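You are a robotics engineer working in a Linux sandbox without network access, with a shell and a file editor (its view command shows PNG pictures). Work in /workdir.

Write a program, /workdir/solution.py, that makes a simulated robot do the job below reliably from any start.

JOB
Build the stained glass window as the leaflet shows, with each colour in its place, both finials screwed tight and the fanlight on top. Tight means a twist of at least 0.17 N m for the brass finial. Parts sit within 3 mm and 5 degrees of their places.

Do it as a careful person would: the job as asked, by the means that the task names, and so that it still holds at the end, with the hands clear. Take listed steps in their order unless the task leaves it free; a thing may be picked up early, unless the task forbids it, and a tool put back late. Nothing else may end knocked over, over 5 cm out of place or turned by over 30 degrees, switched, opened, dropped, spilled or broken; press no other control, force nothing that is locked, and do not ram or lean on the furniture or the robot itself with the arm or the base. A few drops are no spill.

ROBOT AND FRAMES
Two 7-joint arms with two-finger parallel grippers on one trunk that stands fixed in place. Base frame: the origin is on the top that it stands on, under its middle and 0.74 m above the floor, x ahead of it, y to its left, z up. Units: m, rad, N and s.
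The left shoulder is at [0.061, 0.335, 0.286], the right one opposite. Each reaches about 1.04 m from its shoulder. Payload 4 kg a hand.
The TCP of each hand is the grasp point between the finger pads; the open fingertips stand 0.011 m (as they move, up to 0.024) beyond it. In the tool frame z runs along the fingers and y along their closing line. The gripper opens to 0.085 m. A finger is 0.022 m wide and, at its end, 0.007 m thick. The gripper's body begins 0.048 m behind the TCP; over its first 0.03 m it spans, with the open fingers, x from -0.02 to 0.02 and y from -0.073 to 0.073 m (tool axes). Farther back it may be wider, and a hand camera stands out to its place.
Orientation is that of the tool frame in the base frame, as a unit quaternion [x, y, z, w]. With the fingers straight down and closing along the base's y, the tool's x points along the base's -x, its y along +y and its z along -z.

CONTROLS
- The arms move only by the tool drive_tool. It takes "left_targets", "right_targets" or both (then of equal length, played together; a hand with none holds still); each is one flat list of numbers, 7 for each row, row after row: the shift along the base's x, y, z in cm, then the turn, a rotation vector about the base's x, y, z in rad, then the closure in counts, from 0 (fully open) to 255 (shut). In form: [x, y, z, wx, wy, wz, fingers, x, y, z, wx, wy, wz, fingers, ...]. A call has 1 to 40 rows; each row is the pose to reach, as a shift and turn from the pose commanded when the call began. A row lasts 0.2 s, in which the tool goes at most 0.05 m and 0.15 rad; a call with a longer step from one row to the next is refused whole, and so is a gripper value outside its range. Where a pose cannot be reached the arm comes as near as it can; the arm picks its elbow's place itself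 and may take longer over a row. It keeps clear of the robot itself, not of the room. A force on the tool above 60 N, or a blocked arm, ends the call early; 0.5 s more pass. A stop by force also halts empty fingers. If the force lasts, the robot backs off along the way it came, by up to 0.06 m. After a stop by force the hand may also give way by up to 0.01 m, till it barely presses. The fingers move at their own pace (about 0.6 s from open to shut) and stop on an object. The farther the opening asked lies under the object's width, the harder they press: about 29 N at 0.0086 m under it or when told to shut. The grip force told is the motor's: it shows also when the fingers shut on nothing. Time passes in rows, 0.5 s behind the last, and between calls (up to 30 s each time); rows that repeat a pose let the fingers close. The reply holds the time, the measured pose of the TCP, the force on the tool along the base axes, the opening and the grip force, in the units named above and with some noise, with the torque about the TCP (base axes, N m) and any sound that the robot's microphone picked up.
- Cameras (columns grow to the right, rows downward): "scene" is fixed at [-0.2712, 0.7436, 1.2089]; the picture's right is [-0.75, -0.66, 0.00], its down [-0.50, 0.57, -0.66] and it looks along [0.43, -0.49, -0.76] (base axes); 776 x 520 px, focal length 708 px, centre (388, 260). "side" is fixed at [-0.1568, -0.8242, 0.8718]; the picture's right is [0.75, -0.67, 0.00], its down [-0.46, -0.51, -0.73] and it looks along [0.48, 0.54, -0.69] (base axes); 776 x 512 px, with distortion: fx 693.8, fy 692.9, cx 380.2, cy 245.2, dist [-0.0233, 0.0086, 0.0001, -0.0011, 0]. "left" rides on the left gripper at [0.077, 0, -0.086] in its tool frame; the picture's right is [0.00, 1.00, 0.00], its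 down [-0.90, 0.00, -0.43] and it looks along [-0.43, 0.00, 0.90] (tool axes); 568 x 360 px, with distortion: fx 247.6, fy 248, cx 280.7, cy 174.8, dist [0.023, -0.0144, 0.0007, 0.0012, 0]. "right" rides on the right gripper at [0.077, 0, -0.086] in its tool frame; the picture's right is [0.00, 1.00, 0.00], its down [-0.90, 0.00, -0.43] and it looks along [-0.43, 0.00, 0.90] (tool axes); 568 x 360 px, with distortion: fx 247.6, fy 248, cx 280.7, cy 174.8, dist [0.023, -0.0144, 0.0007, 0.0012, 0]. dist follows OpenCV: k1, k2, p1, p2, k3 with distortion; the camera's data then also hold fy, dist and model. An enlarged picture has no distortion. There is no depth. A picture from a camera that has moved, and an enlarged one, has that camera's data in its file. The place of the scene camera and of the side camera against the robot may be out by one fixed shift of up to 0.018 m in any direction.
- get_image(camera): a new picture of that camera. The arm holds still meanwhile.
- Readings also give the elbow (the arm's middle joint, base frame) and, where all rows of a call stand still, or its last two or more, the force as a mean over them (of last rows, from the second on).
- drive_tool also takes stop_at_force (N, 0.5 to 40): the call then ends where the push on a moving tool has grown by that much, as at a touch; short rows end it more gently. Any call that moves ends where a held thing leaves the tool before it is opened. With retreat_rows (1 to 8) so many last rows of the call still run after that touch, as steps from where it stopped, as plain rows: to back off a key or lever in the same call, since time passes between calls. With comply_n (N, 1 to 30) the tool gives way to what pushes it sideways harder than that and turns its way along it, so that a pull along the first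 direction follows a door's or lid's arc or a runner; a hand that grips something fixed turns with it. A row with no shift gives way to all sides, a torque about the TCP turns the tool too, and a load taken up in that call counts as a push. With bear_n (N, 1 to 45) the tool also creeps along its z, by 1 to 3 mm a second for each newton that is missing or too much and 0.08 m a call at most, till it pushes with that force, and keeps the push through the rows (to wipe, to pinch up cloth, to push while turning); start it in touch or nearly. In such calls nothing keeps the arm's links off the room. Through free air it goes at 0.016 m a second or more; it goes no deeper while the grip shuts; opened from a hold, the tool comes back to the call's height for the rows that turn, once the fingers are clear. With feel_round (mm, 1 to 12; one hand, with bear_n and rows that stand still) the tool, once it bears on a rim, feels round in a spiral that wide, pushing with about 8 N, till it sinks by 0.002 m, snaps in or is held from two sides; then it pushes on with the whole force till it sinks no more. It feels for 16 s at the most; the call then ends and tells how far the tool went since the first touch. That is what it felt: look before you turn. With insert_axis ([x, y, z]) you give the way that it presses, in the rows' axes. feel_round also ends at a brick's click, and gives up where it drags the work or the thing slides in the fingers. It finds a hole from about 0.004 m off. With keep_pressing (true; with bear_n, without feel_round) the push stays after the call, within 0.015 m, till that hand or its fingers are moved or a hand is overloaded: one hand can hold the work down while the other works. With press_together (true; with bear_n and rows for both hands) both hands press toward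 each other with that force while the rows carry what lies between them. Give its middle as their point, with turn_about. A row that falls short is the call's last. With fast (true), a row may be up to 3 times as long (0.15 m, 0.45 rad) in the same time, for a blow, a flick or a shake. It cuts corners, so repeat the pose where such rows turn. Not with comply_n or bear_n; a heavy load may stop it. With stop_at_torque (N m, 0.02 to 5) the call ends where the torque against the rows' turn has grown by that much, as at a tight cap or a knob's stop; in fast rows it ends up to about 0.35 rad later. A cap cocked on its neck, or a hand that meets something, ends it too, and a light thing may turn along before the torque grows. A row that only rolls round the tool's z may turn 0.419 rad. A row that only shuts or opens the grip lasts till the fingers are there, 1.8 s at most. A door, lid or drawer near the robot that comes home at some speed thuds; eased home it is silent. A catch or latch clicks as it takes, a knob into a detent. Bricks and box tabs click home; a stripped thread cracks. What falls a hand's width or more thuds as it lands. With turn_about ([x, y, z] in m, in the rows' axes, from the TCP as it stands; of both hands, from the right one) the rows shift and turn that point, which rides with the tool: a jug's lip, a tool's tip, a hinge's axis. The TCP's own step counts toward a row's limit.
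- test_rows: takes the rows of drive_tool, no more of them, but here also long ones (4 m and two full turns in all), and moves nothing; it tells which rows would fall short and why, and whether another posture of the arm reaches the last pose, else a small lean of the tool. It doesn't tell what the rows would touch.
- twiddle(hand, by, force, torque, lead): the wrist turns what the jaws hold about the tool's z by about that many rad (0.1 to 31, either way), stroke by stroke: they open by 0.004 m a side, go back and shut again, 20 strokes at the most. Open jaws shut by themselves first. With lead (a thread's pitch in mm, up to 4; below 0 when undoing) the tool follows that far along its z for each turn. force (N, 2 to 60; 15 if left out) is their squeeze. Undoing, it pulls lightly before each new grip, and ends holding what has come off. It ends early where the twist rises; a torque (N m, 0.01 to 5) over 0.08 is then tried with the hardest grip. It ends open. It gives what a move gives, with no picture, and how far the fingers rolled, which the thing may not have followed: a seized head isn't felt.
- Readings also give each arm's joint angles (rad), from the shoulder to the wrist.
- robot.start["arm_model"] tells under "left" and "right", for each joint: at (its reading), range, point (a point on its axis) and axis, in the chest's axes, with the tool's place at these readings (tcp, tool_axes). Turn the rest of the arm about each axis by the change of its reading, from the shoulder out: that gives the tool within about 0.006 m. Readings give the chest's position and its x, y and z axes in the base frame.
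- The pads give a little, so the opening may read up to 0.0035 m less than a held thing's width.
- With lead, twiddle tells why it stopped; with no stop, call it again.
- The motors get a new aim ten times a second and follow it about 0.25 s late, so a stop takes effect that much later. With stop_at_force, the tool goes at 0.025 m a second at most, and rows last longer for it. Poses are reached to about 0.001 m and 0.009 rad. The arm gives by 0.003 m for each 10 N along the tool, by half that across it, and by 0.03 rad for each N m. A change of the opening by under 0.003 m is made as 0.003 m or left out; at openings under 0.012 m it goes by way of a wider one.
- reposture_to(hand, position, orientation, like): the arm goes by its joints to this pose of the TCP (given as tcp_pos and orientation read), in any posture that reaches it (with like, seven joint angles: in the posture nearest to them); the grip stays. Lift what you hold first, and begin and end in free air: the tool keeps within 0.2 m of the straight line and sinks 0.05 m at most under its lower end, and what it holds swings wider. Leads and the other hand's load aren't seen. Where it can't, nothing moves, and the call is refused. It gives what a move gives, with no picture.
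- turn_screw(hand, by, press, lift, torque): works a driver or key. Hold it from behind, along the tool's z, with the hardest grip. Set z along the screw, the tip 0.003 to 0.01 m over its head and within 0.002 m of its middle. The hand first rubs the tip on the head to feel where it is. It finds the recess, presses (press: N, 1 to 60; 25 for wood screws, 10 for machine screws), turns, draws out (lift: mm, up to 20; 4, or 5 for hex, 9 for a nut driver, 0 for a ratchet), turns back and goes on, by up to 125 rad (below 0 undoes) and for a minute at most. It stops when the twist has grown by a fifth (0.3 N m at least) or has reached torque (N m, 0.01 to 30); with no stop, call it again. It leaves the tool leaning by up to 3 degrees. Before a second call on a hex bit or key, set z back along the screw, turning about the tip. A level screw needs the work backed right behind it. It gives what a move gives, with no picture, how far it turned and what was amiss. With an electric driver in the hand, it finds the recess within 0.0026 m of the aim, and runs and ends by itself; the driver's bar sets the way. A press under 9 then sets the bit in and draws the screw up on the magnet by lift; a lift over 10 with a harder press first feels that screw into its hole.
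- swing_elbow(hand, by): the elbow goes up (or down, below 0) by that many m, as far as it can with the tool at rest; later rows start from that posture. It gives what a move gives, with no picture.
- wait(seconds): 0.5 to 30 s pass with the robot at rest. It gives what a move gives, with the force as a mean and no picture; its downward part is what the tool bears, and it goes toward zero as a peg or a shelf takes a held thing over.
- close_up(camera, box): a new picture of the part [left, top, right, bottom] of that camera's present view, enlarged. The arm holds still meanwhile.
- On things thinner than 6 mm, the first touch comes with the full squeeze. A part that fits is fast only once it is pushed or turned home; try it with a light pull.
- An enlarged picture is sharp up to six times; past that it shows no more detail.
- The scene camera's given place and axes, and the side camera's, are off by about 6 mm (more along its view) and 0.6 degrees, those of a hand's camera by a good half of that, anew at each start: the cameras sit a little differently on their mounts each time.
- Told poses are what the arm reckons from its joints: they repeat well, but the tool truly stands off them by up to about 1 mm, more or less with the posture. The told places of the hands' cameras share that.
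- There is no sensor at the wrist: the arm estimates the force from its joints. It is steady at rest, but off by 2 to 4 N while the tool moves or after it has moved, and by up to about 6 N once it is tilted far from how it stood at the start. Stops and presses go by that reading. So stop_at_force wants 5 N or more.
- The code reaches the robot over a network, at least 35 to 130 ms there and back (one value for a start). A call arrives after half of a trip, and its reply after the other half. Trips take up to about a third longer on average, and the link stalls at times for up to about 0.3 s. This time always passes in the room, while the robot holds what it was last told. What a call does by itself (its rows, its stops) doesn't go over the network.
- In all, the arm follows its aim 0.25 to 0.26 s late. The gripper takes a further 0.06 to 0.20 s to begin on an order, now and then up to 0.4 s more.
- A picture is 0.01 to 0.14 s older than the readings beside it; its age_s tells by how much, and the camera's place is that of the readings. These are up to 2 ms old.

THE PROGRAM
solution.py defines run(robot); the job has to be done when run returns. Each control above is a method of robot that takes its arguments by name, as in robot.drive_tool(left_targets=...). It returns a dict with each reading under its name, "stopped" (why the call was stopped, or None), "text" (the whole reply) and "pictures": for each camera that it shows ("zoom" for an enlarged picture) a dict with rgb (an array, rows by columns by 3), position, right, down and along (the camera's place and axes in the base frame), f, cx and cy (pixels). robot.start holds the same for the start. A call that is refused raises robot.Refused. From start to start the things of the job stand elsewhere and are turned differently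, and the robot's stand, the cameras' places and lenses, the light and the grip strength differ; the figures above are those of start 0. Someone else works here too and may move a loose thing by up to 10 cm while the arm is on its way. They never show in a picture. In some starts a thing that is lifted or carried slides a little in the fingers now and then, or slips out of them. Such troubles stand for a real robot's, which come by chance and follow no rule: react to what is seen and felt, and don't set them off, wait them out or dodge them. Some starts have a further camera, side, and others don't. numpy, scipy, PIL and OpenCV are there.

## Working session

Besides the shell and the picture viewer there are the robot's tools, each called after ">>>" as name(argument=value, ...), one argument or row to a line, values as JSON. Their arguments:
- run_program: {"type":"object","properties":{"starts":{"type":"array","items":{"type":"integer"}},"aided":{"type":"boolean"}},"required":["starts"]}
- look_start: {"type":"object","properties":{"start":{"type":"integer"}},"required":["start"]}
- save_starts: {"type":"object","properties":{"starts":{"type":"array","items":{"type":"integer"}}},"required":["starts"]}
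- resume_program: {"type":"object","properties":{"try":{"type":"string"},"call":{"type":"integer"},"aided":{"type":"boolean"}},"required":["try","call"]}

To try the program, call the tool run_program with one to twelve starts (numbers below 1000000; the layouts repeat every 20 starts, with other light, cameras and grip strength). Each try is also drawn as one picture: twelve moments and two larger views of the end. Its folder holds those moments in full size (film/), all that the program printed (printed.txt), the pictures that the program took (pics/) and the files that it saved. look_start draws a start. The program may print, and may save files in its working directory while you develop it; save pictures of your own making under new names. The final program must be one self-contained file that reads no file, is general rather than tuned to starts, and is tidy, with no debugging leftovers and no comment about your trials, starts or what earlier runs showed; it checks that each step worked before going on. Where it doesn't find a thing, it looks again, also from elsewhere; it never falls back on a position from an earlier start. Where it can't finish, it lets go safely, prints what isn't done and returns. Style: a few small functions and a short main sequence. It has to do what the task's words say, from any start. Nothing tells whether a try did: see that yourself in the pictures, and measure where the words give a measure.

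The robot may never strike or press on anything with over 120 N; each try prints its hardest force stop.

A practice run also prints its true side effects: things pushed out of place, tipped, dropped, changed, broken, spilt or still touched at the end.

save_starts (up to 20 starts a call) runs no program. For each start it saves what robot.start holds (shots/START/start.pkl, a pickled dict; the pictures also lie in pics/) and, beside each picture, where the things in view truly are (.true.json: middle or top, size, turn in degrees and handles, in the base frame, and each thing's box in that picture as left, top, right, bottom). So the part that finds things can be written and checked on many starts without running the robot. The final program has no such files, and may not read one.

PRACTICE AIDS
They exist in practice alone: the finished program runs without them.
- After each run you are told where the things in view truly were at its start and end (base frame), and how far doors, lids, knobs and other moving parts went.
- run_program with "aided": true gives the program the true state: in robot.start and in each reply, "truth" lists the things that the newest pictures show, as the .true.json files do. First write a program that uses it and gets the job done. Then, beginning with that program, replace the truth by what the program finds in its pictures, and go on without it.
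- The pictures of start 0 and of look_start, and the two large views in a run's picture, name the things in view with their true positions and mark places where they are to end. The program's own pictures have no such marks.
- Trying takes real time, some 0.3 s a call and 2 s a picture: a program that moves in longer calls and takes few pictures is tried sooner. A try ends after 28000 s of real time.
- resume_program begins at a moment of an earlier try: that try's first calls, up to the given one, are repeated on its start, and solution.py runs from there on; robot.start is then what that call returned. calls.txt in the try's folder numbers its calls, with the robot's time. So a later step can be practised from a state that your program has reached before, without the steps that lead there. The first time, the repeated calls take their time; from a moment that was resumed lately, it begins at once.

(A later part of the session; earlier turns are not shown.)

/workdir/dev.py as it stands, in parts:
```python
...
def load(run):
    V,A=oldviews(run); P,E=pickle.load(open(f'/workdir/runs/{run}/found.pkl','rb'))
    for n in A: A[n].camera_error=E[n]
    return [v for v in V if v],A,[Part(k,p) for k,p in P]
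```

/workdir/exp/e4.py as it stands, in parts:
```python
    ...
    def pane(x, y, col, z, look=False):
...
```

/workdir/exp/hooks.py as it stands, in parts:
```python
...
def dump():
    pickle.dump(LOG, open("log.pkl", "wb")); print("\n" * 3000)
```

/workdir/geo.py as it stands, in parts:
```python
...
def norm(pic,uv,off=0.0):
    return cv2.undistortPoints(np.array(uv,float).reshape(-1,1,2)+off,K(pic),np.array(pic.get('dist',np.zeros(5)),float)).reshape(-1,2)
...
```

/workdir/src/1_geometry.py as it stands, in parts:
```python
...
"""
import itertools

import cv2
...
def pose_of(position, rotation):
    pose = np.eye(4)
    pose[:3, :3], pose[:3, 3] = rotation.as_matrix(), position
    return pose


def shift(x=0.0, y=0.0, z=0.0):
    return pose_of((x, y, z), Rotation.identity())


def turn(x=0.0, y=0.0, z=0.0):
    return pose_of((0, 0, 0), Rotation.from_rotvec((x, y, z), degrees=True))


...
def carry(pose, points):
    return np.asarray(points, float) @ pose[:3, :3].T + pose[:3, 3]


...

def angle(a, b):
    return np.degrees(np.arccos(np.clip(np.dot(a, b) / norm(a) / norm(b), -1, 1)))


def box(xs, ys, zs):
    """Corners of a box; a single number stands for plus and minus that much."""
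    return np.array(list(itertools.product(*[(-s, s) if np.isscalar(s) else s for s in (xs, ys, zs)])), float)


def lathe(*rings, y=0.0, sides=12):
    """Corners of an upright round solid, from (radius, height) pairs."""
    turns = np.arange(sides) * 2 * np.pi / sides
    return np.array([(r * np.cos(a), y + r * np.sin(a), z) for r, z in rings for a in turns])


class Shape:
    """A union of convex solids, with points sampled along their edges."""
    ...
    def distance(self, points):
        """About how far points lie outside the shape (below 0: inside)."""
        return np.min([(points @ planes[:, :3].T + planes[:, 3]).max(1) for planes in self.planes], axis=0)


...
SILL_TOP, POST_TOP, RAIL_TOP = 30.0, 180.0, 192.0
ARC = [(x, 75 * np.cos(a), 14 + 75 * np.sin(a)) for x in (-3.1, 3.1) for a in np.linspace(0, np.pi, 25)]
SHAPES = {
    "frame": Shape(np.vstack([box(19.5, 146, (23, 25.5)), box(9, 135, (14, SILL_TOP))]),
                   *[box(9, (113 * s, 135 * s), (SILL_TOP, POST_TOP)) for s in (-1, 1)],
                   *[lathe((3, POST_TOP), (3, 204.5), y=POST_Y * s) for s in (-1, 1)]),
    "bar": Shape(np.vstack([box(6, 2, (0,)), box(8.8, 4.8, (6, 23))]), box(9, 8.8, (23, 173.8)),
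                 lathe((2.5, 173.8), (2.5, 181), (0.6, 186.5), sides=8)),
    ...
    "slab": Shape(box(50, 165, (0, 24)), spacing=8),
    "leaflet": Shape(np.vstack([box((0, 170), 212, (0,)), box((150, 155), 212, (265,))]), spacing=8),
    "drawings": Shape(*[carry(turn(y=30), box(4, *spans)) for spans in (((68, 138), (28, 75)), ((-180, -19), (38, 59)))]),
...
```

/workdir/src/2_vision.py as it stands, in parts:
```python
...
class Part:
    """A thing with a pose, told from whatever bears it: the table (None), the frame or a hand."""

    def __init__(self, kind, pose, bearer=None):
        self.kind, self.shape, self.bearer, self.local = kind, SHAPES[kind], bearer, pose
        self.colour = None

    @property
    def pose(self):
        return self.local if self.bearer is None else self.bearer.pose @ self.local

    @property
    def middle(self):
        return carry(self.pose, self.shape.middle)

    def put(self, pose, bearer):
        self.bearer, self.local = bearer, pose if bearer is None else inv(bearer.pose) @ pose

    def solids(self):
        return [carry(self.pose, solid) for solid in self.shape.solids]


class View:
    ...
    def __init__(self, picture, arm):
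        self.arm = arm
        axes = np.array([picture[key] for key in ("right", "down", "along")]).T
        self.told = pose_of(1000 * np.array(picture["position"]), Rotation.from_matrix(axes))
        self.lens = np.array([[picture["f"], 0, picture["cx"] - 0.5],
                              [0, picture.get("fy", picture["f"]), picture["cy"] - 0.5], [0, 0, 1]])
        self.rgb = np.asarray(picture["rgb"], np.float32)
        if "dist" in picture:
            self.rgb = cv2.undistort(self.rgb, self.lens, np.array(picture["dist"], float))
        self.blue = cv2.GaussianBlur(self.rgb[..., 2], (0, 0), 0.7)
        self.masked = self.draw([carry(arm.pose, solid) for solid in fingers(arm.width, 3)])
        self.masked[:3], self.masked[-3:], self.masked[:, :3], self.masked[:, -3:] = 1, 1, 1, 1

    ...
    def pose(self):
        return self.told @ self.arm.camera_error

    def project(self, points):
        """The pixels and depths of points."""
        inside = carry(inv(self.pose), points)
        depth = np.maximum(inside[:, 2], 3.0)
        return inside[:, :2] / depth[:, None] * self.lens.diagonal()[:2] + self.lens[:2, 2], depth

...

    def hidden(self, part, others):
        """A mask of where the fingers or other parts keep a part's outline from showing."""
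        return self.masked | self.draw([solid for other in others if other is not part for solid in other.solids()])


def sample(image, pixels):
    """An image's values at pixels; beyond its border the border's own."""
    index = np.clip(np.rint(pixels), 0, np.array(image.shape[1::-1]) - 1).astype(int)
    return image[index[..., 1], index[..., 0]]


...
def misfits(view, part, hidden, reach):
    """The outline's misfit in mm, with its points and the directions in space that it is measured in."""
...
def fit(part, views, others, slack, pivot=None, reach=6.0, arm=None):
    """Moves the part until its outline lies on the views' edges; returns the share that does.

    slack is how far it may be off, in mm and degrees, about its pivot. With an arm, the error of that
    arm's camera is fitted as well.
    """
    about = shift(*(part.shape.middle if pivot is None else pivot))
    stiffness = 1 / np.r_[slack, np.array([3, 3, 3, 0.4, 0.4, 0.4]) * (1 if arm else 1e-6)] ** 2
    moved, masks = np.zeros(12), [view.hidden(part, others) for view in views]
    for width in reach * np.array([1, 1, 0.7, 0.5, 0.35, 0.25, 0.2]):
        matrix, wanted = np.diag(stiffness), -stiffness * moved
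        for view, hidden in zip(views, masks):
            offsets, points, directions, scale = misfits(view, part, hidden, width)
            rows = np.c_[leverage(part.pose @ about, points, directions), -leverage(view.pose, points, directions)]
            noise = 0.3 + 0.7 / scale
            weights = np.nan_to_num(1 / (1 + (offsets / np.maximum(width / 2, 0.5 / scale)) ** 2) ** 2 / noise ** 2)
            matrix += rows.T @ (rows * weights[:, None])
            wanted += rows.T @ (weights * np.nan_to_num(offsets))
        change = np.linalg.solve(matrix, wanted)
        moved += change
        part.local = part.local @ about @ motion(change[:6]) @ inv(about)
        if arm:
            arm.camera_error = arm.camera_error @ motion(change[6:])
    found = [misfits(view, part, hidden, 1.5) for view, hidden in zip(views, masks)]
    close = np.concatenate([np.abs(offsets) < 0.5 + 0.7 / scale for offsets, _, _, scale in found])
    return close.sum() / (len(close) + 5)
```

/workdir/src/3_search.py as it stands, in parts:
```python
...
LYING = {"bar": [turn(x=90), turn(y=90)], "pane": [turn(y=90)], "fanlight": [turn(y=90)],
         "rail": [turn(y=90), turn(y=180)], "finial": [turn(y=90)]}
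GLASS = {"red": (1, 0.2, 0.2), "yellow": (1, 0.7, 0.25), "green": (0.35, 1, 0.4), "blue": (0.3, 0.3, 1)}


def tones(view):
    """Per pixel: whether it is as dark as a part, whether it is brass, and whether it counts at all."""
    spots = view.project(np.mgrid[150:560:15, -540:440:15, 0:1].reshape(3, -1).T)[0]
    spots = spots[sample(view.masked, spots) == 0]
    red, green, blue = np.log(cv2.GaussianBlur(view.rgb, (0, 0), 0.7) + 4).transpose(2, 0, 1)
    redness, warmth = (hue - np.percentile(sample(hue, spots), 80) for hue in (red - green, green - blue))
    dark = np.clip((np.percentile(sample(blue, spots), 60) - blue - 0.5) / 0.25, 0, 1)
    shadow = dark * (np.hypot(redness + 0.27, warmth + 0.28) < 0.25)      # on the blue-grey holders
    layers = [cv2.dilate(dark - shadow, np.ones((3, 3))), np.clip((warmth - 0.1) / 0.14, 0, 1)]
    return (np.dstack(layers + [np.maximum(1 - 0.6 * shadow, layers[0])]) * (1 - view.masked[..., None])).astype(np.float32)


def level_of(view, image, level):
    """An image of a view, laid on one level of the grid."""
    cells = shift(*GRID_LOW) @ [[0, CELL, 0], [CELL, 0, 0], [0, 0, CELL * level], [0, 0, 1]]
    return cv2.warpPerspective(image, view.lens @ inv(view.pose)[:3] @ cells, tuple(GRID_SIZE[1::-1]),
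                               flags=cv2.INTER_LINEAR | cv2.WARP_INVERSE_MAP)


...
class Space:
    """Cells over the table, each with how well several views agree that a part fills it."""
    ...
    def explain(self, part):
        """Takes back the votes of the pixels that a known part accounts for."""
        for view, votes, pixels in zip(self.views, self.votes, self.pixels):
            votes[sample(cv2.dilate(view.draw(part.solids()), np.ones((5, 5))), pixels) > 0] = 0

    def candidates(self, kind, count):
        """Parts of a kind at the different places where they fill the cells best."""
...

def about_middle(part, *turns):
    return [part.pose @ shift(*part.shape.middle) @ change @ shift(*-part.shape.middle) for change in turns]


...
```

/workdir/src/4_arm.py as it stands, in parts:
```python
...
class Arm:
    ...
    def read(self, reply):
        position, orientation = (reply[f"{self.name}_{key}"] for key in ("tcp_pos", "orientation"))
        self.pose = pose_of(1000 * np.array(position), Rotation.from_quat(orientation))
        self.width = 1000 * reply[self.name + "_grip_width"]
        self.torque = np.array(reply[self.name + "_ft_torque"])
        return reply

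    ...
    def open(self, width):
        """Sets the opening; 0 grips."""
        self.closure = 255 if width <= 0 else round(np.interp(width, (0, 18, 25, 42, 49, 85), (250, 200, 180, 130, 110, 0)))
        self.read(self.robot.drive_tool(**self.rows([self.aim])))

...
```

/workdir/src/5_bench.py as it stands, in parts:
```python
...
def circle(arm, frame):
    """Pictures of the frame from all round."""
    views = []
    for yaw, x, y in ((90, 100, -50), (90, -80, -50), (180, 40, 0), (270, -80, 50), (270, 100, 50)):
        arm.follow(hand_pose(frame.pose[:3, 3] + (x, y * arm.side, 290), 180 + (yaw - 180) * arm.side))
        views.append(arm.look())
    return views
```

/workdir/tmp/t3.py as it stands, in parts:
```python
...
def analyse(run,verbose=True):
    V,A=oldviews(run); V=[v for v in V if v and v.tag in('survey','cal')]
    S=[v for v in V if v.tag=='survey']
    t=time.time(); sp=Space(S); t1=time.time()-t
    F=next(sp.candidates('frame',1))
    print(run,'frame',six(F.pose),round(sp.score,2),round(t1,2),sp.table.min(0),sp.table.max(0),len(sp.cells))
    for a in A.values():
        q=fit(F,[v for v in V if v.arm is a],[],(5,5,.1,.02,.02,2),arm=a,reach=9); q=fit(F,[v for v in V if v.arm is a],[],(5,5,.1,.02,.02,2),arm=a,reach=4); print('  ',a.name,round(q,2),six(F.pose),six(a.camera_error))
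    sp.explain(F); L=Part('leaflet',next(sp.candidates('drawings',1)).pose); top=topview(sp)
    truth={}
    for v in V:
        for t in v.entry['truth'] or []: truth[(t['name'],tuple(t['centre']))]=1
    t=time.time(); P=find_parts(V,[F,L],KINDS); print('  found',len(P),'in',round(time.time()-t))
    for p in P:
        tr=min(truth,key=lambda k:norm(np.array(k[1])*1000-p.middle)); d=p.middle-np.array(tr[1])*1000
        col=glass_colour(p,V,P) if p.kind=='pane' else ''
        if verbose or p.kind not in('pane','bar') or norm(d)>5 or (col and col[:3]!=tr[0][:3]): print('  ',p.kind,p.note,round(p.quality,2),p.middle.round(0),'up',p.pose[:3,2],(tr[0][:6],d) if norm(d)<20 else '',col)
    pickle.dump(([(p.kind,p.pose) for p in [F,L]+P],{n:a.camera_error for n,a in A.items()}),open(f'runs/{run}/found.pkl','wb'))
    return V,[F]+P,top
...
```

```bash
cd /workdir && ./py tmp/ba2.py | grep "^   \|^014" ; cat > tmp/t9.py <<'EOF'
from dev import *
for run,P,E,D in pickle.load(open('tmp/ba2.pkl','rb')):
    V,A,_=load(run); P=[Part(k,p) for k,p in P]
    for n in A: A[n].camera_error=E[n]
    r=[p for p in P if p.kind=='rail'][0]; T=r.pose
    near=[v for v in V if v.tag in('survey','cal') and not sample(v.masked,v.project([r.middle])[0]).any()]
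    C=[v for v in V if v.tag=='rail']
    for name,vs in (('survey',near),('close',C),('two',[C[0],C[-1]]),('two',C[1:3])):
        out=[]
        for roll in (0,90,180,270):
            r.local=T@shift(z=6)@turn(y=roll)@shift(z=-6); fit(r,vs,P,(5,5,5,10,10,10)); out.append(fit(r,vs,P,(5,5,5,10,10,10),reach=3))
        print(run,name,np.array(out))
    r.local=T
# colour plot
im=np.full((600,1200,3),255,np.uint8); col=dict(red=(0,0,255),gre=(0,160,0),blu=(255,0,0),yel=(0,190,230))
for run in ['013_start%d'%i for i in (2,7,10,13,16,19)]:
    V,A,P=load(run); truth={}
    for v in V:
        for t in v.entry['truth'] or []: truth[t['name'],tuple(t['centre'])]=t
    for v in V:
        if v.arm.name!='right' or v.tag!='survey': continue
        spots=v.project(np.mgrid[150:560:15,-540:440:15,0:1].reshape(3,-1).T)[0]; spots=spots[sample(v.masked,spots)==0]
        r,g,b=np.log(cv2.GaussianBlur(v.rgb,(0,0),.7)+4).transpose(2,0,1); u,w=(h-np.percentile(sample(h,spots),80) for h in (r-g,g-b))
        for (n,c) in truth:
            if 'pane' not in n: continue
            c=np.array(c)*1000; ray=c-v.pose[:3,3]
            if abs(ray[0])/norm(ray)<.3: continue
            px=v.project(c+np.mgrid[0:1,-13:14:4,-6:15:4].reshape(3,-1).T)[0]; px=px[sample(v.masked,px)==0]
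            for a,bb,br in zip(sample(u,px),sample(w,px),sample(g,px)):
                cv2.circle(im,(int(300+a*200),int(300-bb*200)),1,col[n[:3]],-1); cv2.circle(im,(int(900+a*200),int(600-(br-1.5)*150)),1,col[n[:3]],-1)
for k in np.arange(-1.5,1.6,.5): cv2.line(im,(int(300+k*200),0),(int(300+k*200),600),(200,200,200) if k else (0,0,0)); cv2.line(im,(0,int(300+k*200)),(600,int(300+k*200)),(200,200,200) if k else (0,0,0))
cv2.imwrite('tmp/a.png',im)
EOF
./py tmp/t9.py
```

```text
014_start2 bias px [-0.08 -0.1 ] view sd [0.24 0.24 0.1 ] [array([-1.95, -3.07,  0.75,  0.07, -0.33, -0.18]), array([-0.54, -0.83,  8.47,  0.11,  0.  , -0.1 ])]
    finial [275.12  18.83  11.35] [ 0.55  0.83 -0.01]
    fanlight [495.28 310.67   6.23] [-0.   -0.03  1.  ]
    finial [268.97 358.27  18.9 ] [-0.9   0.45 -0.  ]
    rail [446.3  400.18   7.47] [-0.02  0.    1.  ]
014_start13 bias px [-0.14 -0.09] view sd [0.24 0.17 0.1 ] [array([-1.66, -0.06, -4.43,  0.23,  0.1 ,  0.12]), array([ 0.84, -0.7 ,  0.24,  0.19, -0.12, -0.14])]
    finial [240.   274.79   6.39] [-0.01  0.    1.  ]
    rail [281.13 436.06  15.46] [ 0.   -0.01  1.  ]
    fanlight [444.71 310.01   6.26] [ 0.   -0.02  1.  ]
    finial [262.48 335.79  19.42] [ 0.66  0.75 -0.01]
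014_start19 bias px [-0.07 -0.08] view sd [0.26 0.24 0.11] [array([-0.49, -3.09,  1.08,  0.2 ,  0.32, -0.28]), array([ 1.22,  0.5 ,  6.37,  0.04,  0.35, -0.01])]
    fanlight [494.58 310.1    6.32] [0. 0. 1.]
    finial [320.95 241.6   20.06] [-0.02 -1.   -0.03]
    rail [379.46 430.35  15.79] [ 0.   -0.02  1.  ]
    finial [297.39 406.47  15.42] [-0.12 -0.98  0.14]
014_start2 survey [0.65 0.52 0.7  0.53]
014_start2 close [0.92 0.32 0.8  0.45]
014_start2 two [0.87 0.36 0.88 0.35]
014_start2 two [0.97 0.44 0.77 0.75]
014_start13 survey [0.84 0.52 0.66 0.67]
014_start13 close [0.83 0.39 0.68 0.31]
014_start13 two [0.89 0.58 0.57 0.53]
014_start13 two [0.84 0.39 0.79 0.43]
014_start19 survey [0.82 0.68 0.65 0.65]
014_start19 close [0.86 0.28 0.68 0.36]
014_start19 two [0.87 0.41 0.67 0.56]
014_start19 two [0.85 0.41 0.79 0.45]
```

View /workdir/tmp/a.png

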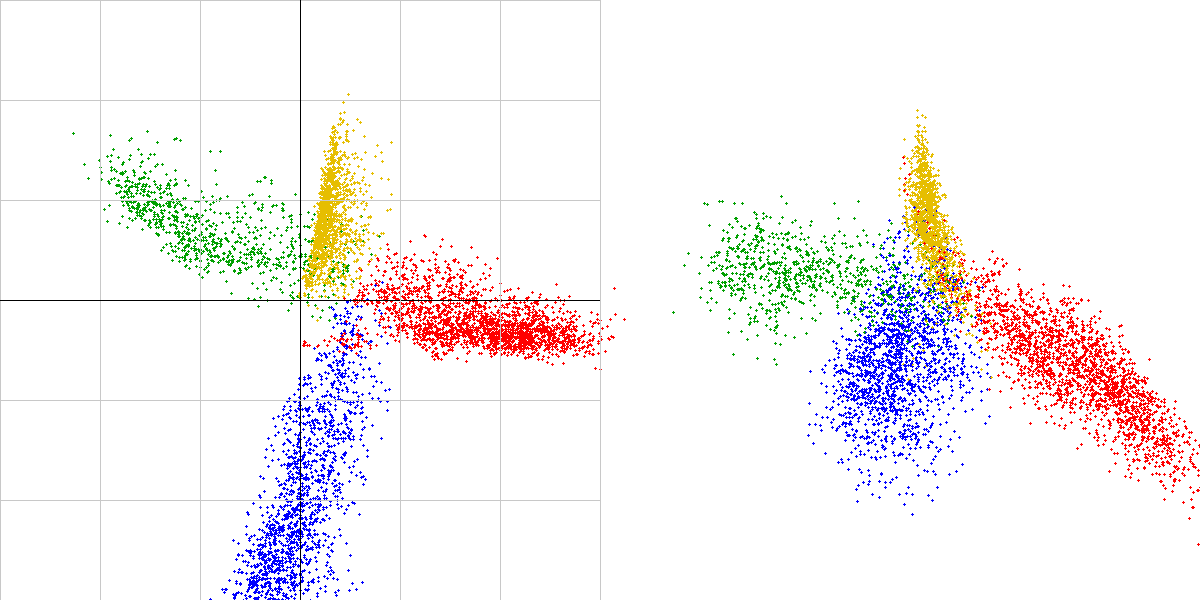

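```bash
cd /workdir
python3 - <<'EOF'
s=open('src/2_vision.py').read()
s=s.replace('''    def __init__(self, kind, pose, bearer=None):
        self.kind, self.shape, self.bearer, self.local = kind, SHAPES[kind], bearer, pose
        self.colour = None
''','''    def __init__(self, kind, local, bearer=None, colour=None):
        self.kind, self.shape, self.local, self.bearer, self.colour = kind, SHAPES[kind], local, bearer, colour

    def __str__(self):
        return f"{self.colour} {self.kind}" if self.colour else self.kind
''')
s=s.replace('''        self.rgb = np.asarray(picture["rgb"], np.float32)
        if "dist" in picture:
            self.rgb = cv2.undistort(self.rgb, self.lens, np.array(picture["dist"], float))
''','''        self.rgb = cv2.undistort(np.asarray(picture["rgb"], np.float32), self.lens, np.array(picture.get("dist", [0.0] * 5)))
''')
s=s.replace('''    def hidden(self, part, others):''','''    def shows(self, points):
        return sample(self.masked, self.project(points)[0]) == 0

    def hidden(self, part, others):''')
open('src/2_vision.py','w').write(s)

s=open('src/3_search.py').read()
s=s.replace('''"rail": [turn(y=90), turn(y=180)], "finial": [turn(y=90)]}
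GLASS = {"red": (1, 0.2, 0.2), "yellow": (1, 0.7, 0.25), "green": (0.35, 1, 0.4), "blue": (0.3, 0.3, 1)}
''','''"rail": [turn(y=90)], "finial": [turn(x=90)]}
# Hues are the logarithms of red over green and of green over blue, less those of the table top.
WOOD, HOLDER = np.array([0.25, 0.05]), np.array([-0.27, -0.28])
GLASS = {"red": (1.0, -0.15), "yellow": (0.12, 0.5), "green": (-0.7, 0.45), "blue": (0.0, -1.2)}
''')
a=s.index('def tones'); b=s.index('def level_of')
s=s[:a]+'''def colours(view):
    """Per pixel, against the table top: by how much it is darker, and its hue."""
    spots = np.mgrid[150:560:15, -540:440:15, 0:1].reshape(3, -1).T
    spots = view.project(spots[view.shows(spots)])[0]
    logs = np.log(cv2.GaussianBlur(view.rgb, (0, 0), 0.7) + 4)
    hues = logs[..., :2] - logs[..., 1:]
    return np.percentile(sample(logs[..., 2], spots), 60) - logs[..., 2], hues - np.percentile(sample(hues, spots), 80, axis=0)


def tones(view):
    """Per pixel: whether it is as dark as a part, whether it is brass, and how much it counts."""
    darkness, hues = colours(view)
    dark = np.clip((darkness - 0.5) / 0.25, 0, 1)
    shadow = dark * (norm(hues - HOLDER, axis=2) < 0.25)
    dark = cv2.dilate(dark - shadow, np.ones((3, 3)))
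    layers = np.dstack([dark, np.clip((hues[..., 1] - 0.1) / 0.14, 0, 1), np.maximum(1 - 0.6 * shadow, dark)])
    return (layers * (1 - view.masked[..., None])).astype(np.float32)


'''+s[b:]
a=s.index('def about_middle')
s=s[:a]+'''def about_middle(part, turns):
    return [part.pose @ shift(*part.shape.middle) @ change @ shift(*-part.shape.middle) for change in turns]


def twins(part):
    """The poses in which a part is just as it is now."""
    flips = (0, 90, 180, 270) if part.kind == "pane" else (0,)
    spins = range(0, 360, 5 if part.kind == "finial" else 180)
    return about_middle(part, [turn(x=flip) @ turn(z=spin) for flip in flips for spin in spins])


def straighten(part):
    """Of its twin poses, gives a part the most upright one that has its x axis level and ahead."""
    part.put(max(twins(part), key=lambda pose: pose[2, 2] - abs(pose[2, 0]) + 0.3 * pose[0, 0] * (pose[2, 2] > 0.7)), part.bearer)


def guesses(part):
    """Poses of a part that look much alike from afar."""
    if part.kind == "finial":
        lying = [turn(z=yaw) @ turn(x=90) for yaw in range(0, 360, 45)]
        return [shift(*part.middle) @ pose @ shift(*-part.shape.middle) for pose in [np.eye(4)] + lying]
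    turns = {"bar": [turn(x=end) @ turn(z=roll) for end in (0, 180) for roll in (0, 90)],
             "rail": [turn(y=roll) for roll in (0, 90, 180, 270)]}
    return [pose for pose in about_middle(part, turns.get(part.kind, [np.eye(4)])) if pose[2, 2] > -0.7]


def best_fit(part, poses, views, others, slack, **options):
    """Fits a part from each of several poses and keeps the best outcome; returns how well it agrees."""
    results = []
    for pose in poses:
        part.put(pose, part.bearer)
        results.append((fit(part, views, others, slack, **options), part.local))
    quality, part.local = max(results, key=lambda result: result[0])
    return quality


def identify(part, views, others):
    """Settles how a loose part lies, from a rough pose; returns how well that agrees with the views."""
    views = [view for view in views if view.shows([part.middle]).all()]
    if len(views) < 2:
        return 0.0
    slack = (5, 5, 5, 10, 10, 0.01 if part.kind == "finial" else 10)
    straighten(part)
    quality = best_fit(part, guesses(part) or [part.pose], views, others, slack)
    if quality > 0.3:
        length = np.eye(3)[np.ptp(part.shape.corners, axis=0).argmax()]
        poses = [part.pose @ shift(*way * length) for way in (-12, -6, 0, 6, 12)] + [shift(z=5) @ part.pose]
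        quality = best_fit(part, poses, views, others, slack)
    straighten(part)
    return quality


def overlap(part, other):
    return (other.shape.distance(carry(inv(other.pose) @ part.pose, part.shape.edges)) < 1).mean() > 0.15


def find_parts(views, known, kinds):
    """Finds loose parts of the listed kinds, the clearest first."""
    space, found = Space(views), []
    for part in known:
        space.explain(part)
    for needed in (0.7, 0.6, 0.55, 0.5):
        for kind in ("finial", "bar", "rail", "fanlight", "pane"):
            missing = kinds.count(kind) - sum(part.kind == kind for part in found)
            rated = [(identify(part, views, known + found), part) for part in space.candidates(kind, missing and missing + 2)]
            for quality, part in sorted(rated, key=lambda entry: -entry[0]):
                if missing and quality > needed and not any(overlap(part, other) for other in known + found):
                    missing -= 1
                    found.append(part)
                    space.explain(part)
                    part.note = (needed, round(float(quality), 2))
    for part in found:
        part.quality = identify(part, views, known + found)
    return found


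def glass_colour(pane, views, others):
    """The colour of a pane, from the views in which its face shows."""
    face = carry(pane.pose, np.mgrid[0:1, -13:14:2, 18:40:2].reshape(3, -1).T)
    total = np.full(2, 1e-9)
    for view in views:
        eye = view.pose[:3, 3]
        facing = abs(np.cos(np.radians(angle(pane.middle - eye, pane.pose[:3, 0]))))
        if facing > 0.25 and view.shows(face).any():
            nearer = [part for part in others if part.kind in LYING and norm(part.middle - eye) < norm(pane.middle - eye) - 10]
            pixels = view.project(face)[0]
            total += facing ** 2 * (sample(colours(view)[1], pixels) - WOOD)[sample(view.hidden(pane, nearer), pixels) == 0].sum(0)
    pane.total = total
    return min(GLASS, key=lambda name: angle(total, GLASS[name] - WOOD))
'''
open('src/3_search.py','w').write(s)
s=open('tmp/t3.py').read()
s=s.replace("    pickle.dump((","    print('   hue angles',sorted((p.colour,round(np.degrees(np.arctan2(*p.total[::-1]))),round(norm(p.total))) for p in P if p.kind=='pane'))\n    pickle.dump((").replace("        col=glass_colour(p,V,P) if","        p.colour=col=glass_colour(p,V,P) if")
open('tmp/t3.py','w').write(s)
EOF
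(./py tmp/t3.py 013_start2 013_start10 013_start13 > tmp/o1.txt 2>&1 &  ./py tmp/t3.py 013_start16 013_start19 013_start7 > tmp/o2.txt 2>&1; wait); cat tmp/o1.txt tmp/o2.txt | cut -c1-260
```

```text
013_start2 frame [392.17  30.88   0.     0.     0.    -2.51] 0.74 1.56 [  70. -640.    0.] [666. 552.   0.] 154939
   left 0.92 [393.21  28.8    0.01   0.01  -0.03  -2.64] [-2.78 -2.42 -1.1   0.08 -0.27 -0.22]
   right 0.92 [392.78  28.11   0.05   0.01  -0.03  -2.68] [ 0.07 -0.71  7.53  0.05 -0.11 -0.12]
  found 19 in 55
   fanlight (0.7, 0.81) 0.83 [496. 315.  51.] up [-0.    0.13  0.99]  
   finial (0.6, 0.71) 0.7 [286.  36.  12.] up [0.56 0.83 0.01]  
   finial (0.6, 0.68) 0.7 [252. 367.  21.] up [-0.86  0.5  -0.08]  
   rail (0.5, 0.54) 0.54 [444. 338.  16.] up [0.09 0.06 0.99]  
   hue angles [('blue', -108, 116), ('blue', -105, 72), ('blue', -103, 121), ('blue', -101, 54), ('green', 158, 101), ('green', 165, 38), ('red', -26, 23), ('red', -16, 69), ('red', -15, 116), ('red', -14, 115), ('yellow', 101, 73), ('yellow', 129, 35)]
013_start10 frame [387.57  17.46   0.     0.     0.     2.89] 0.73 1.44 [  70. -640.    0.] [666. 544.   0.] 158402
   left 0.93 [384.3   18.63   0.08  -0.03  -0.02   1.44] [-0.99  0.9  -3.29 -0.11 -0.02  0.09]
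   right 0.93 [386.36  18.26   0.04  -0.04  -0.03   1.45] [-0.61 -1.51 -5.76 -0.12 -0.4  -0.37]
  found 19 in 56
   finial (0.7, 0.78) 0.78 [321. 266.  19.] up [ 0.24 -0.97 -0.09]  
   finial (0.7, 0.71) 0.71 [269. 333.  20.] up [-0.57  0.82 -0.08]  
   rail (0.6, 0.73) 0.77 [380. 429.  27.] up [0.   0.01 1.  ]  
   fanlight (0.6, 0.75) 0.75 [495. 313.  51.] up [0.   0.14 0.99]  
   hue angles [('blue', -108, 53), ('blue', -105, 94), ('blue', -103, 52), ('blue', -103, 96), ('green', 159, 78), ('green', 163, 42), ('red', -16, 49), ('red', -15, 100), ('red', -14, 24), ('red', -13, 107), ('yellow', 98, 46), ('yellow', 112, 35)]
013_start13 frame [332.75  20.51  -0.     0.     0.     0.51] 0.73 1.47 [  70. -640.    0.] [666. 548.   0.] 141322
   left 0.92 [328.98  19.35  -0.    -0.02   0.01  -0.17] [-1.72  0.16 -5.85  0.19  0.09  0.26]
   right 0.93 [329.68  19.93  -0.    -0.02   0.03  -0.  ] [ 0.63 -0.27 -0.72  0.2  -0.11 -0.06]
  found 19 in 56
   finial (0.7, 0.82) 0.84 [240. 275.  24.] up [ 0.04 -0.04  1.  ]  
   fanlight (0.7, 0.84) 0.84 [445. 302.  50.] up [ 0.01 -0.26  0.96]  
   finial (0.55, 0.64) 0.64 [275. 351.  19.] up [ 0.66  0.74 -0.12]  
   rail (0.55, 0.83) 0.85 [281. 436.  27.] up [-0.   -0.02  1.  ]  
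   hue angles [('blue', -109, 70), ('blue', -104, 60), ('blue', -103, 84), ('blue', -102, 75), ('green', 155, 49), ('green', 157, 122), ('red', -21, 31), ('red', -20, 69), ('red', -15, 31), ('red', -15, 127), ('yellow', 104, 47), ('yellow', 112, 48)]
013_start16 frame [380.32  18.27  -0.     0.     0.     0.54] 0.75 1.48 [  70. -640.    0.] [666. 544.   0.] 160778
   left 0.94 [379.13  19.97   0.02   0.01   0.05  -0.05] [ 2.68  1.24 -0.8  -0.06  0.09 -0.2 ]
   right 0.94 [379.08  19.93   0.07   0.02   0.05  -0.06] [-0.66 -1.03  6.05 -0.21 -0.05  0.22]
  found 19 in 48
   finial (0.7, 0.83) 0.83 [289. 275.  26.] up [ 0.03 -0.06  1.  ]  
   fanlight (0.7, 0.85) 0.85 [494. 312.  52.] up [0.   0.06 1.  ]  
   finial (0.6, 0.65) 0.7 [271. 354.  22.] up [-0.88 -0.47 -0.  ]  
   rail (0.6, 0.76) 0.76 [368. 467.  22.] up [0.04 0.11 0.99]  
   hue angles [('blue', -109, 67), ('blue', -106, 145), ('blue', -103, 113), ('blue', -100, 57), ('green', 158, 99), ('green', 164, 40), ('red', -31, 49), ('red', -16, 106), ('red', -14, 30), ('red', -14, 124), ('yellow', 104, 59), ('yellow', 117, 37)]
013_start19 frame [377.02  23.48  -0.     0.     0.   179.56] 0.72 1.42 [  70. -640.    0.] [666. 552.   0.] 166885
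   left 0.93 [379.11  20.44  -0.03   0.09  -0.02 179.95] [-0.33 -2.3  -0.39  0.23  0.26 -0.24]
   right 0.94 [379.83  19.85  -0.01   0.08  -0.02 179.84] [ 0.77  0.27  4.81 -0.06  0.35  0.13]
  found 19 in 63
   finial (0.7, 0.72) 0.74 [321. 222.  22.] up [ 0.02 -1.    0.08]  
   fanlight (0.7, 0.75) 0.83 [495. 305.  51.] up [ 0.01 -0.18  0.98]  
   rail (0.55, 0.82) 0.81 [380. 430.  28.] up [ 0.   -0.01  1.  ]  
   finial (0.5, 0.57) 0.58 [297. 383.  21.] up [ 0.53 -0.82  0.23]  
   hue angles [('blue', -106, 133), ('blue', -105, 73), ('blue', -104, 110), ('blue', -98, 56), ('green', 158, 80), ('green', 163, 35), ('red', -22, 25), ('red', -20, 98), ('red', -18, 69), ('red', -16, 98), ('yellow', 103, 70), ('yellow', 123, 29)]
013_start7 frame [ 277.15   18.84    0.     -0.     -0.   -178.82] 0.72 1.49 [  70. -640.    0.] [650. 548.   0.] 198241
   left 0.93 [ 279.93   20.99    0.11   -0.03    0.02 -179.94] [-1.48 -1.49  0.23 -0.05 -0.33  0.39]
   right 0.88 [ 280.98   21.74    0.02    0.11    0.08 -179.85] [ 2.72  0.38  4.32  0.55 -0.21 -0.08]
  found 19 in 52
   fanlight (0.7, 0.79) 0.84 [395. 308.  52.] up [-0.   -0.08  1.  ]  
   pane (0.7, 0.84) 0.83 [ 393. -504.   28.] up [-0.01  0.    1.  ] ('blue p', array([ 1.32, -2.21, -5.26])) blue
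   pane (0.7, 0.72) 0.75 [ 392. -424.   28.] up [0.02 0.02 1.  ] ('yellow', array([ 0.77, -1.78, -5.23])) yellow
   finial (0.6, 0.68) 0.72 [223. 262.  21.] up [-0.99  0.11 -0.07]  
   finial (0.6, 0.64) 0.71 [219. 369.  21.] up [ 0.79 -0.61  0.04]  
   rail (0.6, 0.84) 0.85 [347. 350.  23.] up [-0.48  0.03  0.87]  
   hue angles [('blue', -103, 56), ('blue', -103, 113), ('blue', -102, 52), ('blue', -101, 62), ('green', 154, 47), ('green', 156, 182), ('red', -24, 65), ('red', -15, 174), ('red', -14, 35), ('red', -12, 39), ('yellow', 103, 46), ('yellow', 116, 28)]
```

```bash
cd /workdir && python3 - <<'EOF'
s=open('src/1_geometry.py').read()
s=s.replace("import itertools\n","import functools\nimport itertools\nfrom collections import namedtuple\n")
s=s.replace('''def angle(a, b):''','''def turned(pose, rotation):
    """A pose turned on the spot by a rotation in base axes."""
    return pose_of(pose[:3, 3], rotation * Rotation.from_matrix(pose[:3, :3]))


def angle(a, b):''')
s=s.replace('''    "leaflet": Shape''','''    "robot": Shape(*[shift_points for shift_points in ()] or [lathe((60, 0), (60, 600)), box((0, 130), 50, (60, 130))], spacing=10),
    "leaflet": Shape''') if False else s
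open('src/1_geometry.py','w').write(s)

s=open('src/2_vision.py').read()
s=s.replace('''    def __init__(self, kind, local, bearer=None, colour=None):
        self.kind, self.shape, self.local, self.bearer, self.colour = kind, SHAPES[kind], local, bearer, colour
''','''    def __init__(self, kind, local, bearer=None, colour=None, shape=None):
        self.kind, self.local, self.bearer, self.colour = kind, local, bearer, colour
        self.shape = shape or SHAPES[kind]
''')
s=s.replace('''    def put(self, pose, bearer):''','''    @property
    def bottom(self):
        return carry(self.pose, self.shape.corners)[:, 2].min()

    def put(self, pose, bearer):''')
s=s.replace('''    found = [misfits(view, part, hidden, 1.5) for view, hidden in zip(views, masks)]
''','''    return agreement(part, views, masks)


def agreement(part, views, masks):
    """The share of the part's outline that lies on an edge in the views."""
    found = [misfits(view, part, hidden, 1.5) for view, hidden in zip(views, masks)]
''')
open('src/2_vision.py','w').write(s)

s=open('src/3_search.py').read()
s=s.replace('''WOOD, HOLDER = np.array([0.25, 0.05]), np.array([-0.27, -0.28])
GLASS = {"red": (1.0, -0.15), "yellow": (0.12, 0.5), "green": (-0.7, 0.45), "blue": (0.0, -1.2)}
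''','''HUES = {"red": (0.95, -0.1), "yellow": (0.15, 0.45), "green": (-0.45, 0.3), "blue": (0.05, -0.9),
        "wood": (0.35, 0.0), "holder": (-0.27, -0.28), "table": (0.0, 0.0)}
''').replace("hues - HOLDER",'hues - HUES["holder"]')
a=s.index('def twins'); b=s.index('def guesses')
s=s[:a]+'''def twins(part, step=90):
    """The poses in which a part is just as it is now; those of a round one in steps of so many degrees."""
    flips = (0, 90, 180, 270) if part.kind == "pane" else (0,)
    spins = range(0, 360, step if part.kind == "finial" else 180)
    return about_middle(part, [turn(x=flip) @ turn(z=spin) for flip in flips for spin in spins])


def straighten(part):
    """Of its twin poses, gives a part the most upright one that has its x axis level and ahead."""
    pose = max(twins(part, 5), key=lambda pose: pose[2, 2] - abs(pose[2, 0]) + 0.3 * pose[0, 0] * (pose[2, 2] > 0.7))
    if part.kind == "fanlight" and part.bearer is None and pose[2, 2] > 0.9:      # it stands on its straight edge
        pose = pose @ shift(z=FOOT) @ turn(x=-np.degrees(np.arctan2(pose[2, 1], pose[2, 2]))) @ shift(z=-FOOT)
    part.put(pose, part.bearer)


'''+s[b:]
s=s.replace('''        length = np.eye(3)[np.ptp(part.shape.corners, axis=0).argmax()]
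        poses = [part.pose @ shift(*way * length) for way in (-12, -6, 0, 6, 12)] + [shift(z=5) @ part.pose]
        quality = best_fit(part, poses, views, others, slack)
''','''        length, masks = np.eye(3)[np.ptp(part.shape.corners, axis=0).argmax()], [view.hidden(part, others) for view in views]
        slid = [part.pose @ shift(*way * length) for way in np.arange(-0.6, 0.6, 3 / part.shape.radius) * part.shape.radius]
        slid.sort(key=lambda pose: -agreement(Part(part.kind, pose), views, masks))
        quality = best_fit(part, [part.pose, shift(z=5) @ part.pose] + slid[:4], views, others, slack)
''')
a=s.index('    total = np.full(2')
s=s[:a]+'''    votes = np.zeros(len(HUES))
    for view in views:
        eye = view.pose[:3, 3]
        facing = abs(np.cos(np.radians(angle(pane.middle - eye, pane.pose[:3, 0]))))
        if facing > 0.25 and view.shows(face).any():
            nearer = [part for part in others if part.kind in LYING and norm(part.middle - eye) < norm(pane.middle - eye) - 10]
            pixels = view.project(face)[0]
            hues = sample(colours(view)[1], pixels)[sample(view.hidden(pane, nearer), pixels) == 0]
            votes += facing * np.bincount(norm(hues[:, None] - list(HUES.values()), axis=2).argmin(1), minlength=len(HUES))
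    pane.total = votes
    return list(HUES)[votes[:4].argmax()] if votes[:4].max() > 5 else None
'''
open('src/3_search.py','w').write(s)
s=open('src/1_geometry.py').read()
s=s.replace("ARC = [(x, 75 * np.cos(a), 14 + 75","FOOT = 14.0        # the straight part under the fanlight's arc\nARC = [(x, 75 * np.cos(a), FOOT + 75")
open('src/1_geometry.py','w').write(s)
s=open('tmp/t3.py').read()
s=s.replace("sorted((p.colour,round(np.degrees(np.arctan2(*p.total[::-1]))),round(norm(p.total))) for p in P if p.kind=='pane')","sorted((p.colour[0],*np.sort(p.total[:4])[:1:-1].round().astype(int).tolist()) for p in P if p.kind=='pane')")
open('tmp/t3.py','w').write(s)
EOF
(./py tmp/t3.py 013_start2 013_start10 013_start13 > tmp/o1.txt 2>&1 &  ./py tmp/t3.py 013_start16 013_start19 013_start7 > tmp/o2.txt 2>&1; wait); cat tmp/o1.txt tmp/o2.txt | grep -v "left\|right" | cut -c1-260
```

```text
013_start2 frame [392.17  30.88   0.     0.     0.    -2.51] 0.74 1.59 [  70. -640.    0.] [666. 552.   0.] 154939
  found 19 in 55
   fanlight (0.7, 0.81) 0.83 [496. 311.  51.] up [-0.  0.  1.]  
   finial (0.6, 0.69) 0.7 [251. 367.  20.] up [-0.86  0.5  -0.07]  
   rail (0.6, 0.65) 0.67 [448. 401.  17.] up [ 0.43 -0.02  0.9 ]  
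   finial (0.55, 0.71) 0.7 [286.  36.  12.] up [ 0.56  0.83 -0.02]  
   hue angles [('b', 77, 0), ('b', 115, 0), ('b', 169, 0), ('b', 218, 0), ('g', 109, 0), ('g', 211, 1), ('r', 84, 0), ('r', 171, 0), ('r', 211, 0), ('r', 291, 0), ('y', 201, 0), ('y', 265, 0)]
013_start10 frame [387.57  17.46   0.     0.     0.     2.89] 0.73 1.31 [  70. -640.    0.] [666. 544.   0.] 158402
  found 19 in 62
   finial (0.7, 0.78) 0.79 [321. 267.  19.] up [ 0.23 -0.97 -0.03]  
   finial (0.7, 0.72) 0.71 [269. 333.  20.] up [-0.57  0.82 -0.08]  
   fanlight (0.6, 0.67) 0.75 [495. 309.  51.] up [ 0. -0.  1.]  
   rail (0.55, 0.69) 0.77 [380. 429.  27.] up [0.   0.01 1.  ]  
   hue angles [('b', 82, 0), ('b', 110, 0), ('b', 151, 0), ('b', 162, 0), ('g', 135, 4), ('g', 201, 4), ('r', 83, 0), ('r', 127, 0), ('r', 219, 0), ('r', 288, 0), ('y', 194, 0), ('y', 253, 0)]
013_start13 frame [332.75  20.51  -0.     0.     0.     0.51] 0.73 1.3 [  70. -640.    0.] [666. 548.   0.] 141322
  found 19 in 56
   finial (0.7, 0.8) 0.82 [240. 275.  26.] up [ 0.03 -0.04  1.  ]  
   fanlight (0.7, 0.83) 0.83 [445. 310.  51.] up [ 0.01 -0.    1.  ]  
   rail (0.6, 0.73) 0.85 [281. 436.  27.] up [-0.   -0.02  1.  ]  
   finial (0.55, 0.64) 0.65 [275. 351.  19.] up [ 0.66  0.74 -0.12]  
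   hue angles [('b', 85, 0), ('b', 101, 0), ('b', 144, 0), ('b', 193, 0), ('g', 116, 21), ('g', 265, 39), ('r', 81, 0), ('r', 96, 0), ('r', 164, 0), ('r', 292, 0), ('y', 197, 0), ('y', 281, 0)]
013_start16 frame [380.32  18.27  -0.     0.     0.     0.54] 0.75 1.49 [  70. -640.    0.] [666. 544.   0.] 160778
  found 19 in 65
   finial (0.7, 0.81) 0.81 [289. 275.  27.] up [ 0.02 -0.04  1.  ]  
   fanlight (0.7, 0.85) 0.86 [494. 310.  52.] up [ 0. -0.  1.]  
   finial (0.55, 0.72) 0.71 [271. 354.  22.] up [-0.89 -0.47 -0.  ]  
   rail (0.5, 0.56) 0.76 [368. 467.  22.] up [0.04 0.1  0.99]  
   hue angles [('b', 79, 0), ('b', 110, 0), ('b', 191, 0), ('b', 204, 0), ('g', 116, 1), ('g', 217, 2), ('r', 92, 0), ('r', 132, 0), ('r', 254, 0), ('r', 294, 0), ('y', 221, 0), ('y', 230, 0)]
013_start19 frame [377.02  23.48  -0.     0.     0.   179.56] 0.72 1.31 [  70. -640.    0.] [666. 552.   0.] 166885
  found 19 in 55
   finial (0.7, 0.72) 0.74 [321. 222.  22.] up [ 0.02 -1.    0.08]  
   fanlight (0.7, 0.75) 0.83 [495. 310.  52.] up [0. 0. 1.]  
   finial (0.55, 0.58) 0.58 [297. 386.  18.] up [ 0.55 -0.78  0.29]  
   rail (0.55, 0.59) 0.8 [380. 430.  29.] up [ 0.   -0.05  1.  ]  
   hue angles [('b', 101, 0), ('b', 101, 0), ('b', 165, 0), ('b', 196, 0), ('g', 108, 1), ('g', 197, 1), ('r', 76, 0), ('r', 161, 0), ('r', 192, 0), ('r', 245, 0), ('y', 174, 0), ('y', 281, 0)]
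013_start7 frame [ 277.15   18.84    0.     -0.     -0.   -178.82] 0.72 1.36 [  70. -640.    0.] [650. 548.   0.] 198241
  found 19 in 58
   fanlight (0.7, 0.79) 0.86 [395. 311.  52.] up [-0. -0.  1.]  
   pane (0.7, 0.84) 0.83 [ 393. -504.   28.] up [-0.01  0.    1.  ] ('blue p', array([ 1.27, -2.18, -5.15])) blue
   pane (0.7, 0.73) 0.75 [ 392. -424.   28.] up [0.02 0.02 1.  ] ('yellow', array([ 0.82, -1.74, -5.18])) yellow
   finial (0.6, 0.69) 0.72 [223. 262.  21.] up [-0.99  0.11 -0.05]  
   finial (0.6, 0.64) 0.71 [219. 369.  21.] up [ 0.79 -0.61  0.04]  
   rail (0.6, 0.61) 0.66 [351. 352.  14.] up [0.38 0.   0.92]  
   hue angles [('b', 122, 0), ('b', 126, 0), ('b', 148, 0), ('b', 155, 0), ('g', 79, 3), ('g', 377, 40), ('r', 86, 0), ('r', 107, 0), ('r', 184, 0), ('r', 384, 0), ('y', 172, 0), ('y', 208, 0)]
```

```bash
cd /workdir && cat > tmp/t10.py <<'EOF'
from dev import *
import json
# gripper model against fixed-camera zooms
L=pickle.load(open('runs/009_start0/log.pkl','rb'))
print([ (i,[k for k in e if k!='pic']) for i,e in enumerate(L)][2:5])
d=pickle.load(open('shots/0/start.pkl','rb')); print(d['arm_model']['left'])
EOF
./py tmp/t10.py | cut -c1-2500
```

```text
[(2, ['tag', 'hand', 'p', 'R', 'w', 'q']), (3, ['tag', 'hand']), (4, ['tag', 'hand'])]
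{'at': [0.22864, 0.60615, -0.48887, 1.08647, 0.2714, 1.50884, 2.48378], 'range': [[-3.05433, 3.05433], [-2.19911, 2.19911], [-3.05433, 3.05433], [0.03491, 2.53073], [-3.05433, 3.05433], [-2.04204, 2.04204], [-3.05433, 3.05433]], 'point': [[0.06, 0.33, -0.1283], [0.0612, 0.3352, 0.0], [0.1794, 0.3143, 0.1729], [0.2924, 0.2822, 0.3476], [0.4534, 0.1501, 0.3363], [0.5369, 0.0853, 0.3297], [0.5367, 0.0852, 0.1622]], 'axis': [[0.0, 0.0, -1.0], [0.2266, 0.974, 0.0], [0.5548, -0.1291, 0.8219], [0.576, 0.7724, -0.2675], [0.7896, -0.6104, -0.0623], [0.6116, 0.7912, 0.0001], [-0.0003, 0.0003, -1.0]], 'slides': [False, False, False, False, False, False, False], 'tcp': [0.5367, 0.0852, 0.0202], 'tool_axes': [[-1.0, 0.0002, 0.0003], [0.0002, 1.0, 0.0003], [-0.0003, 0.0003, -1.0]]}
```

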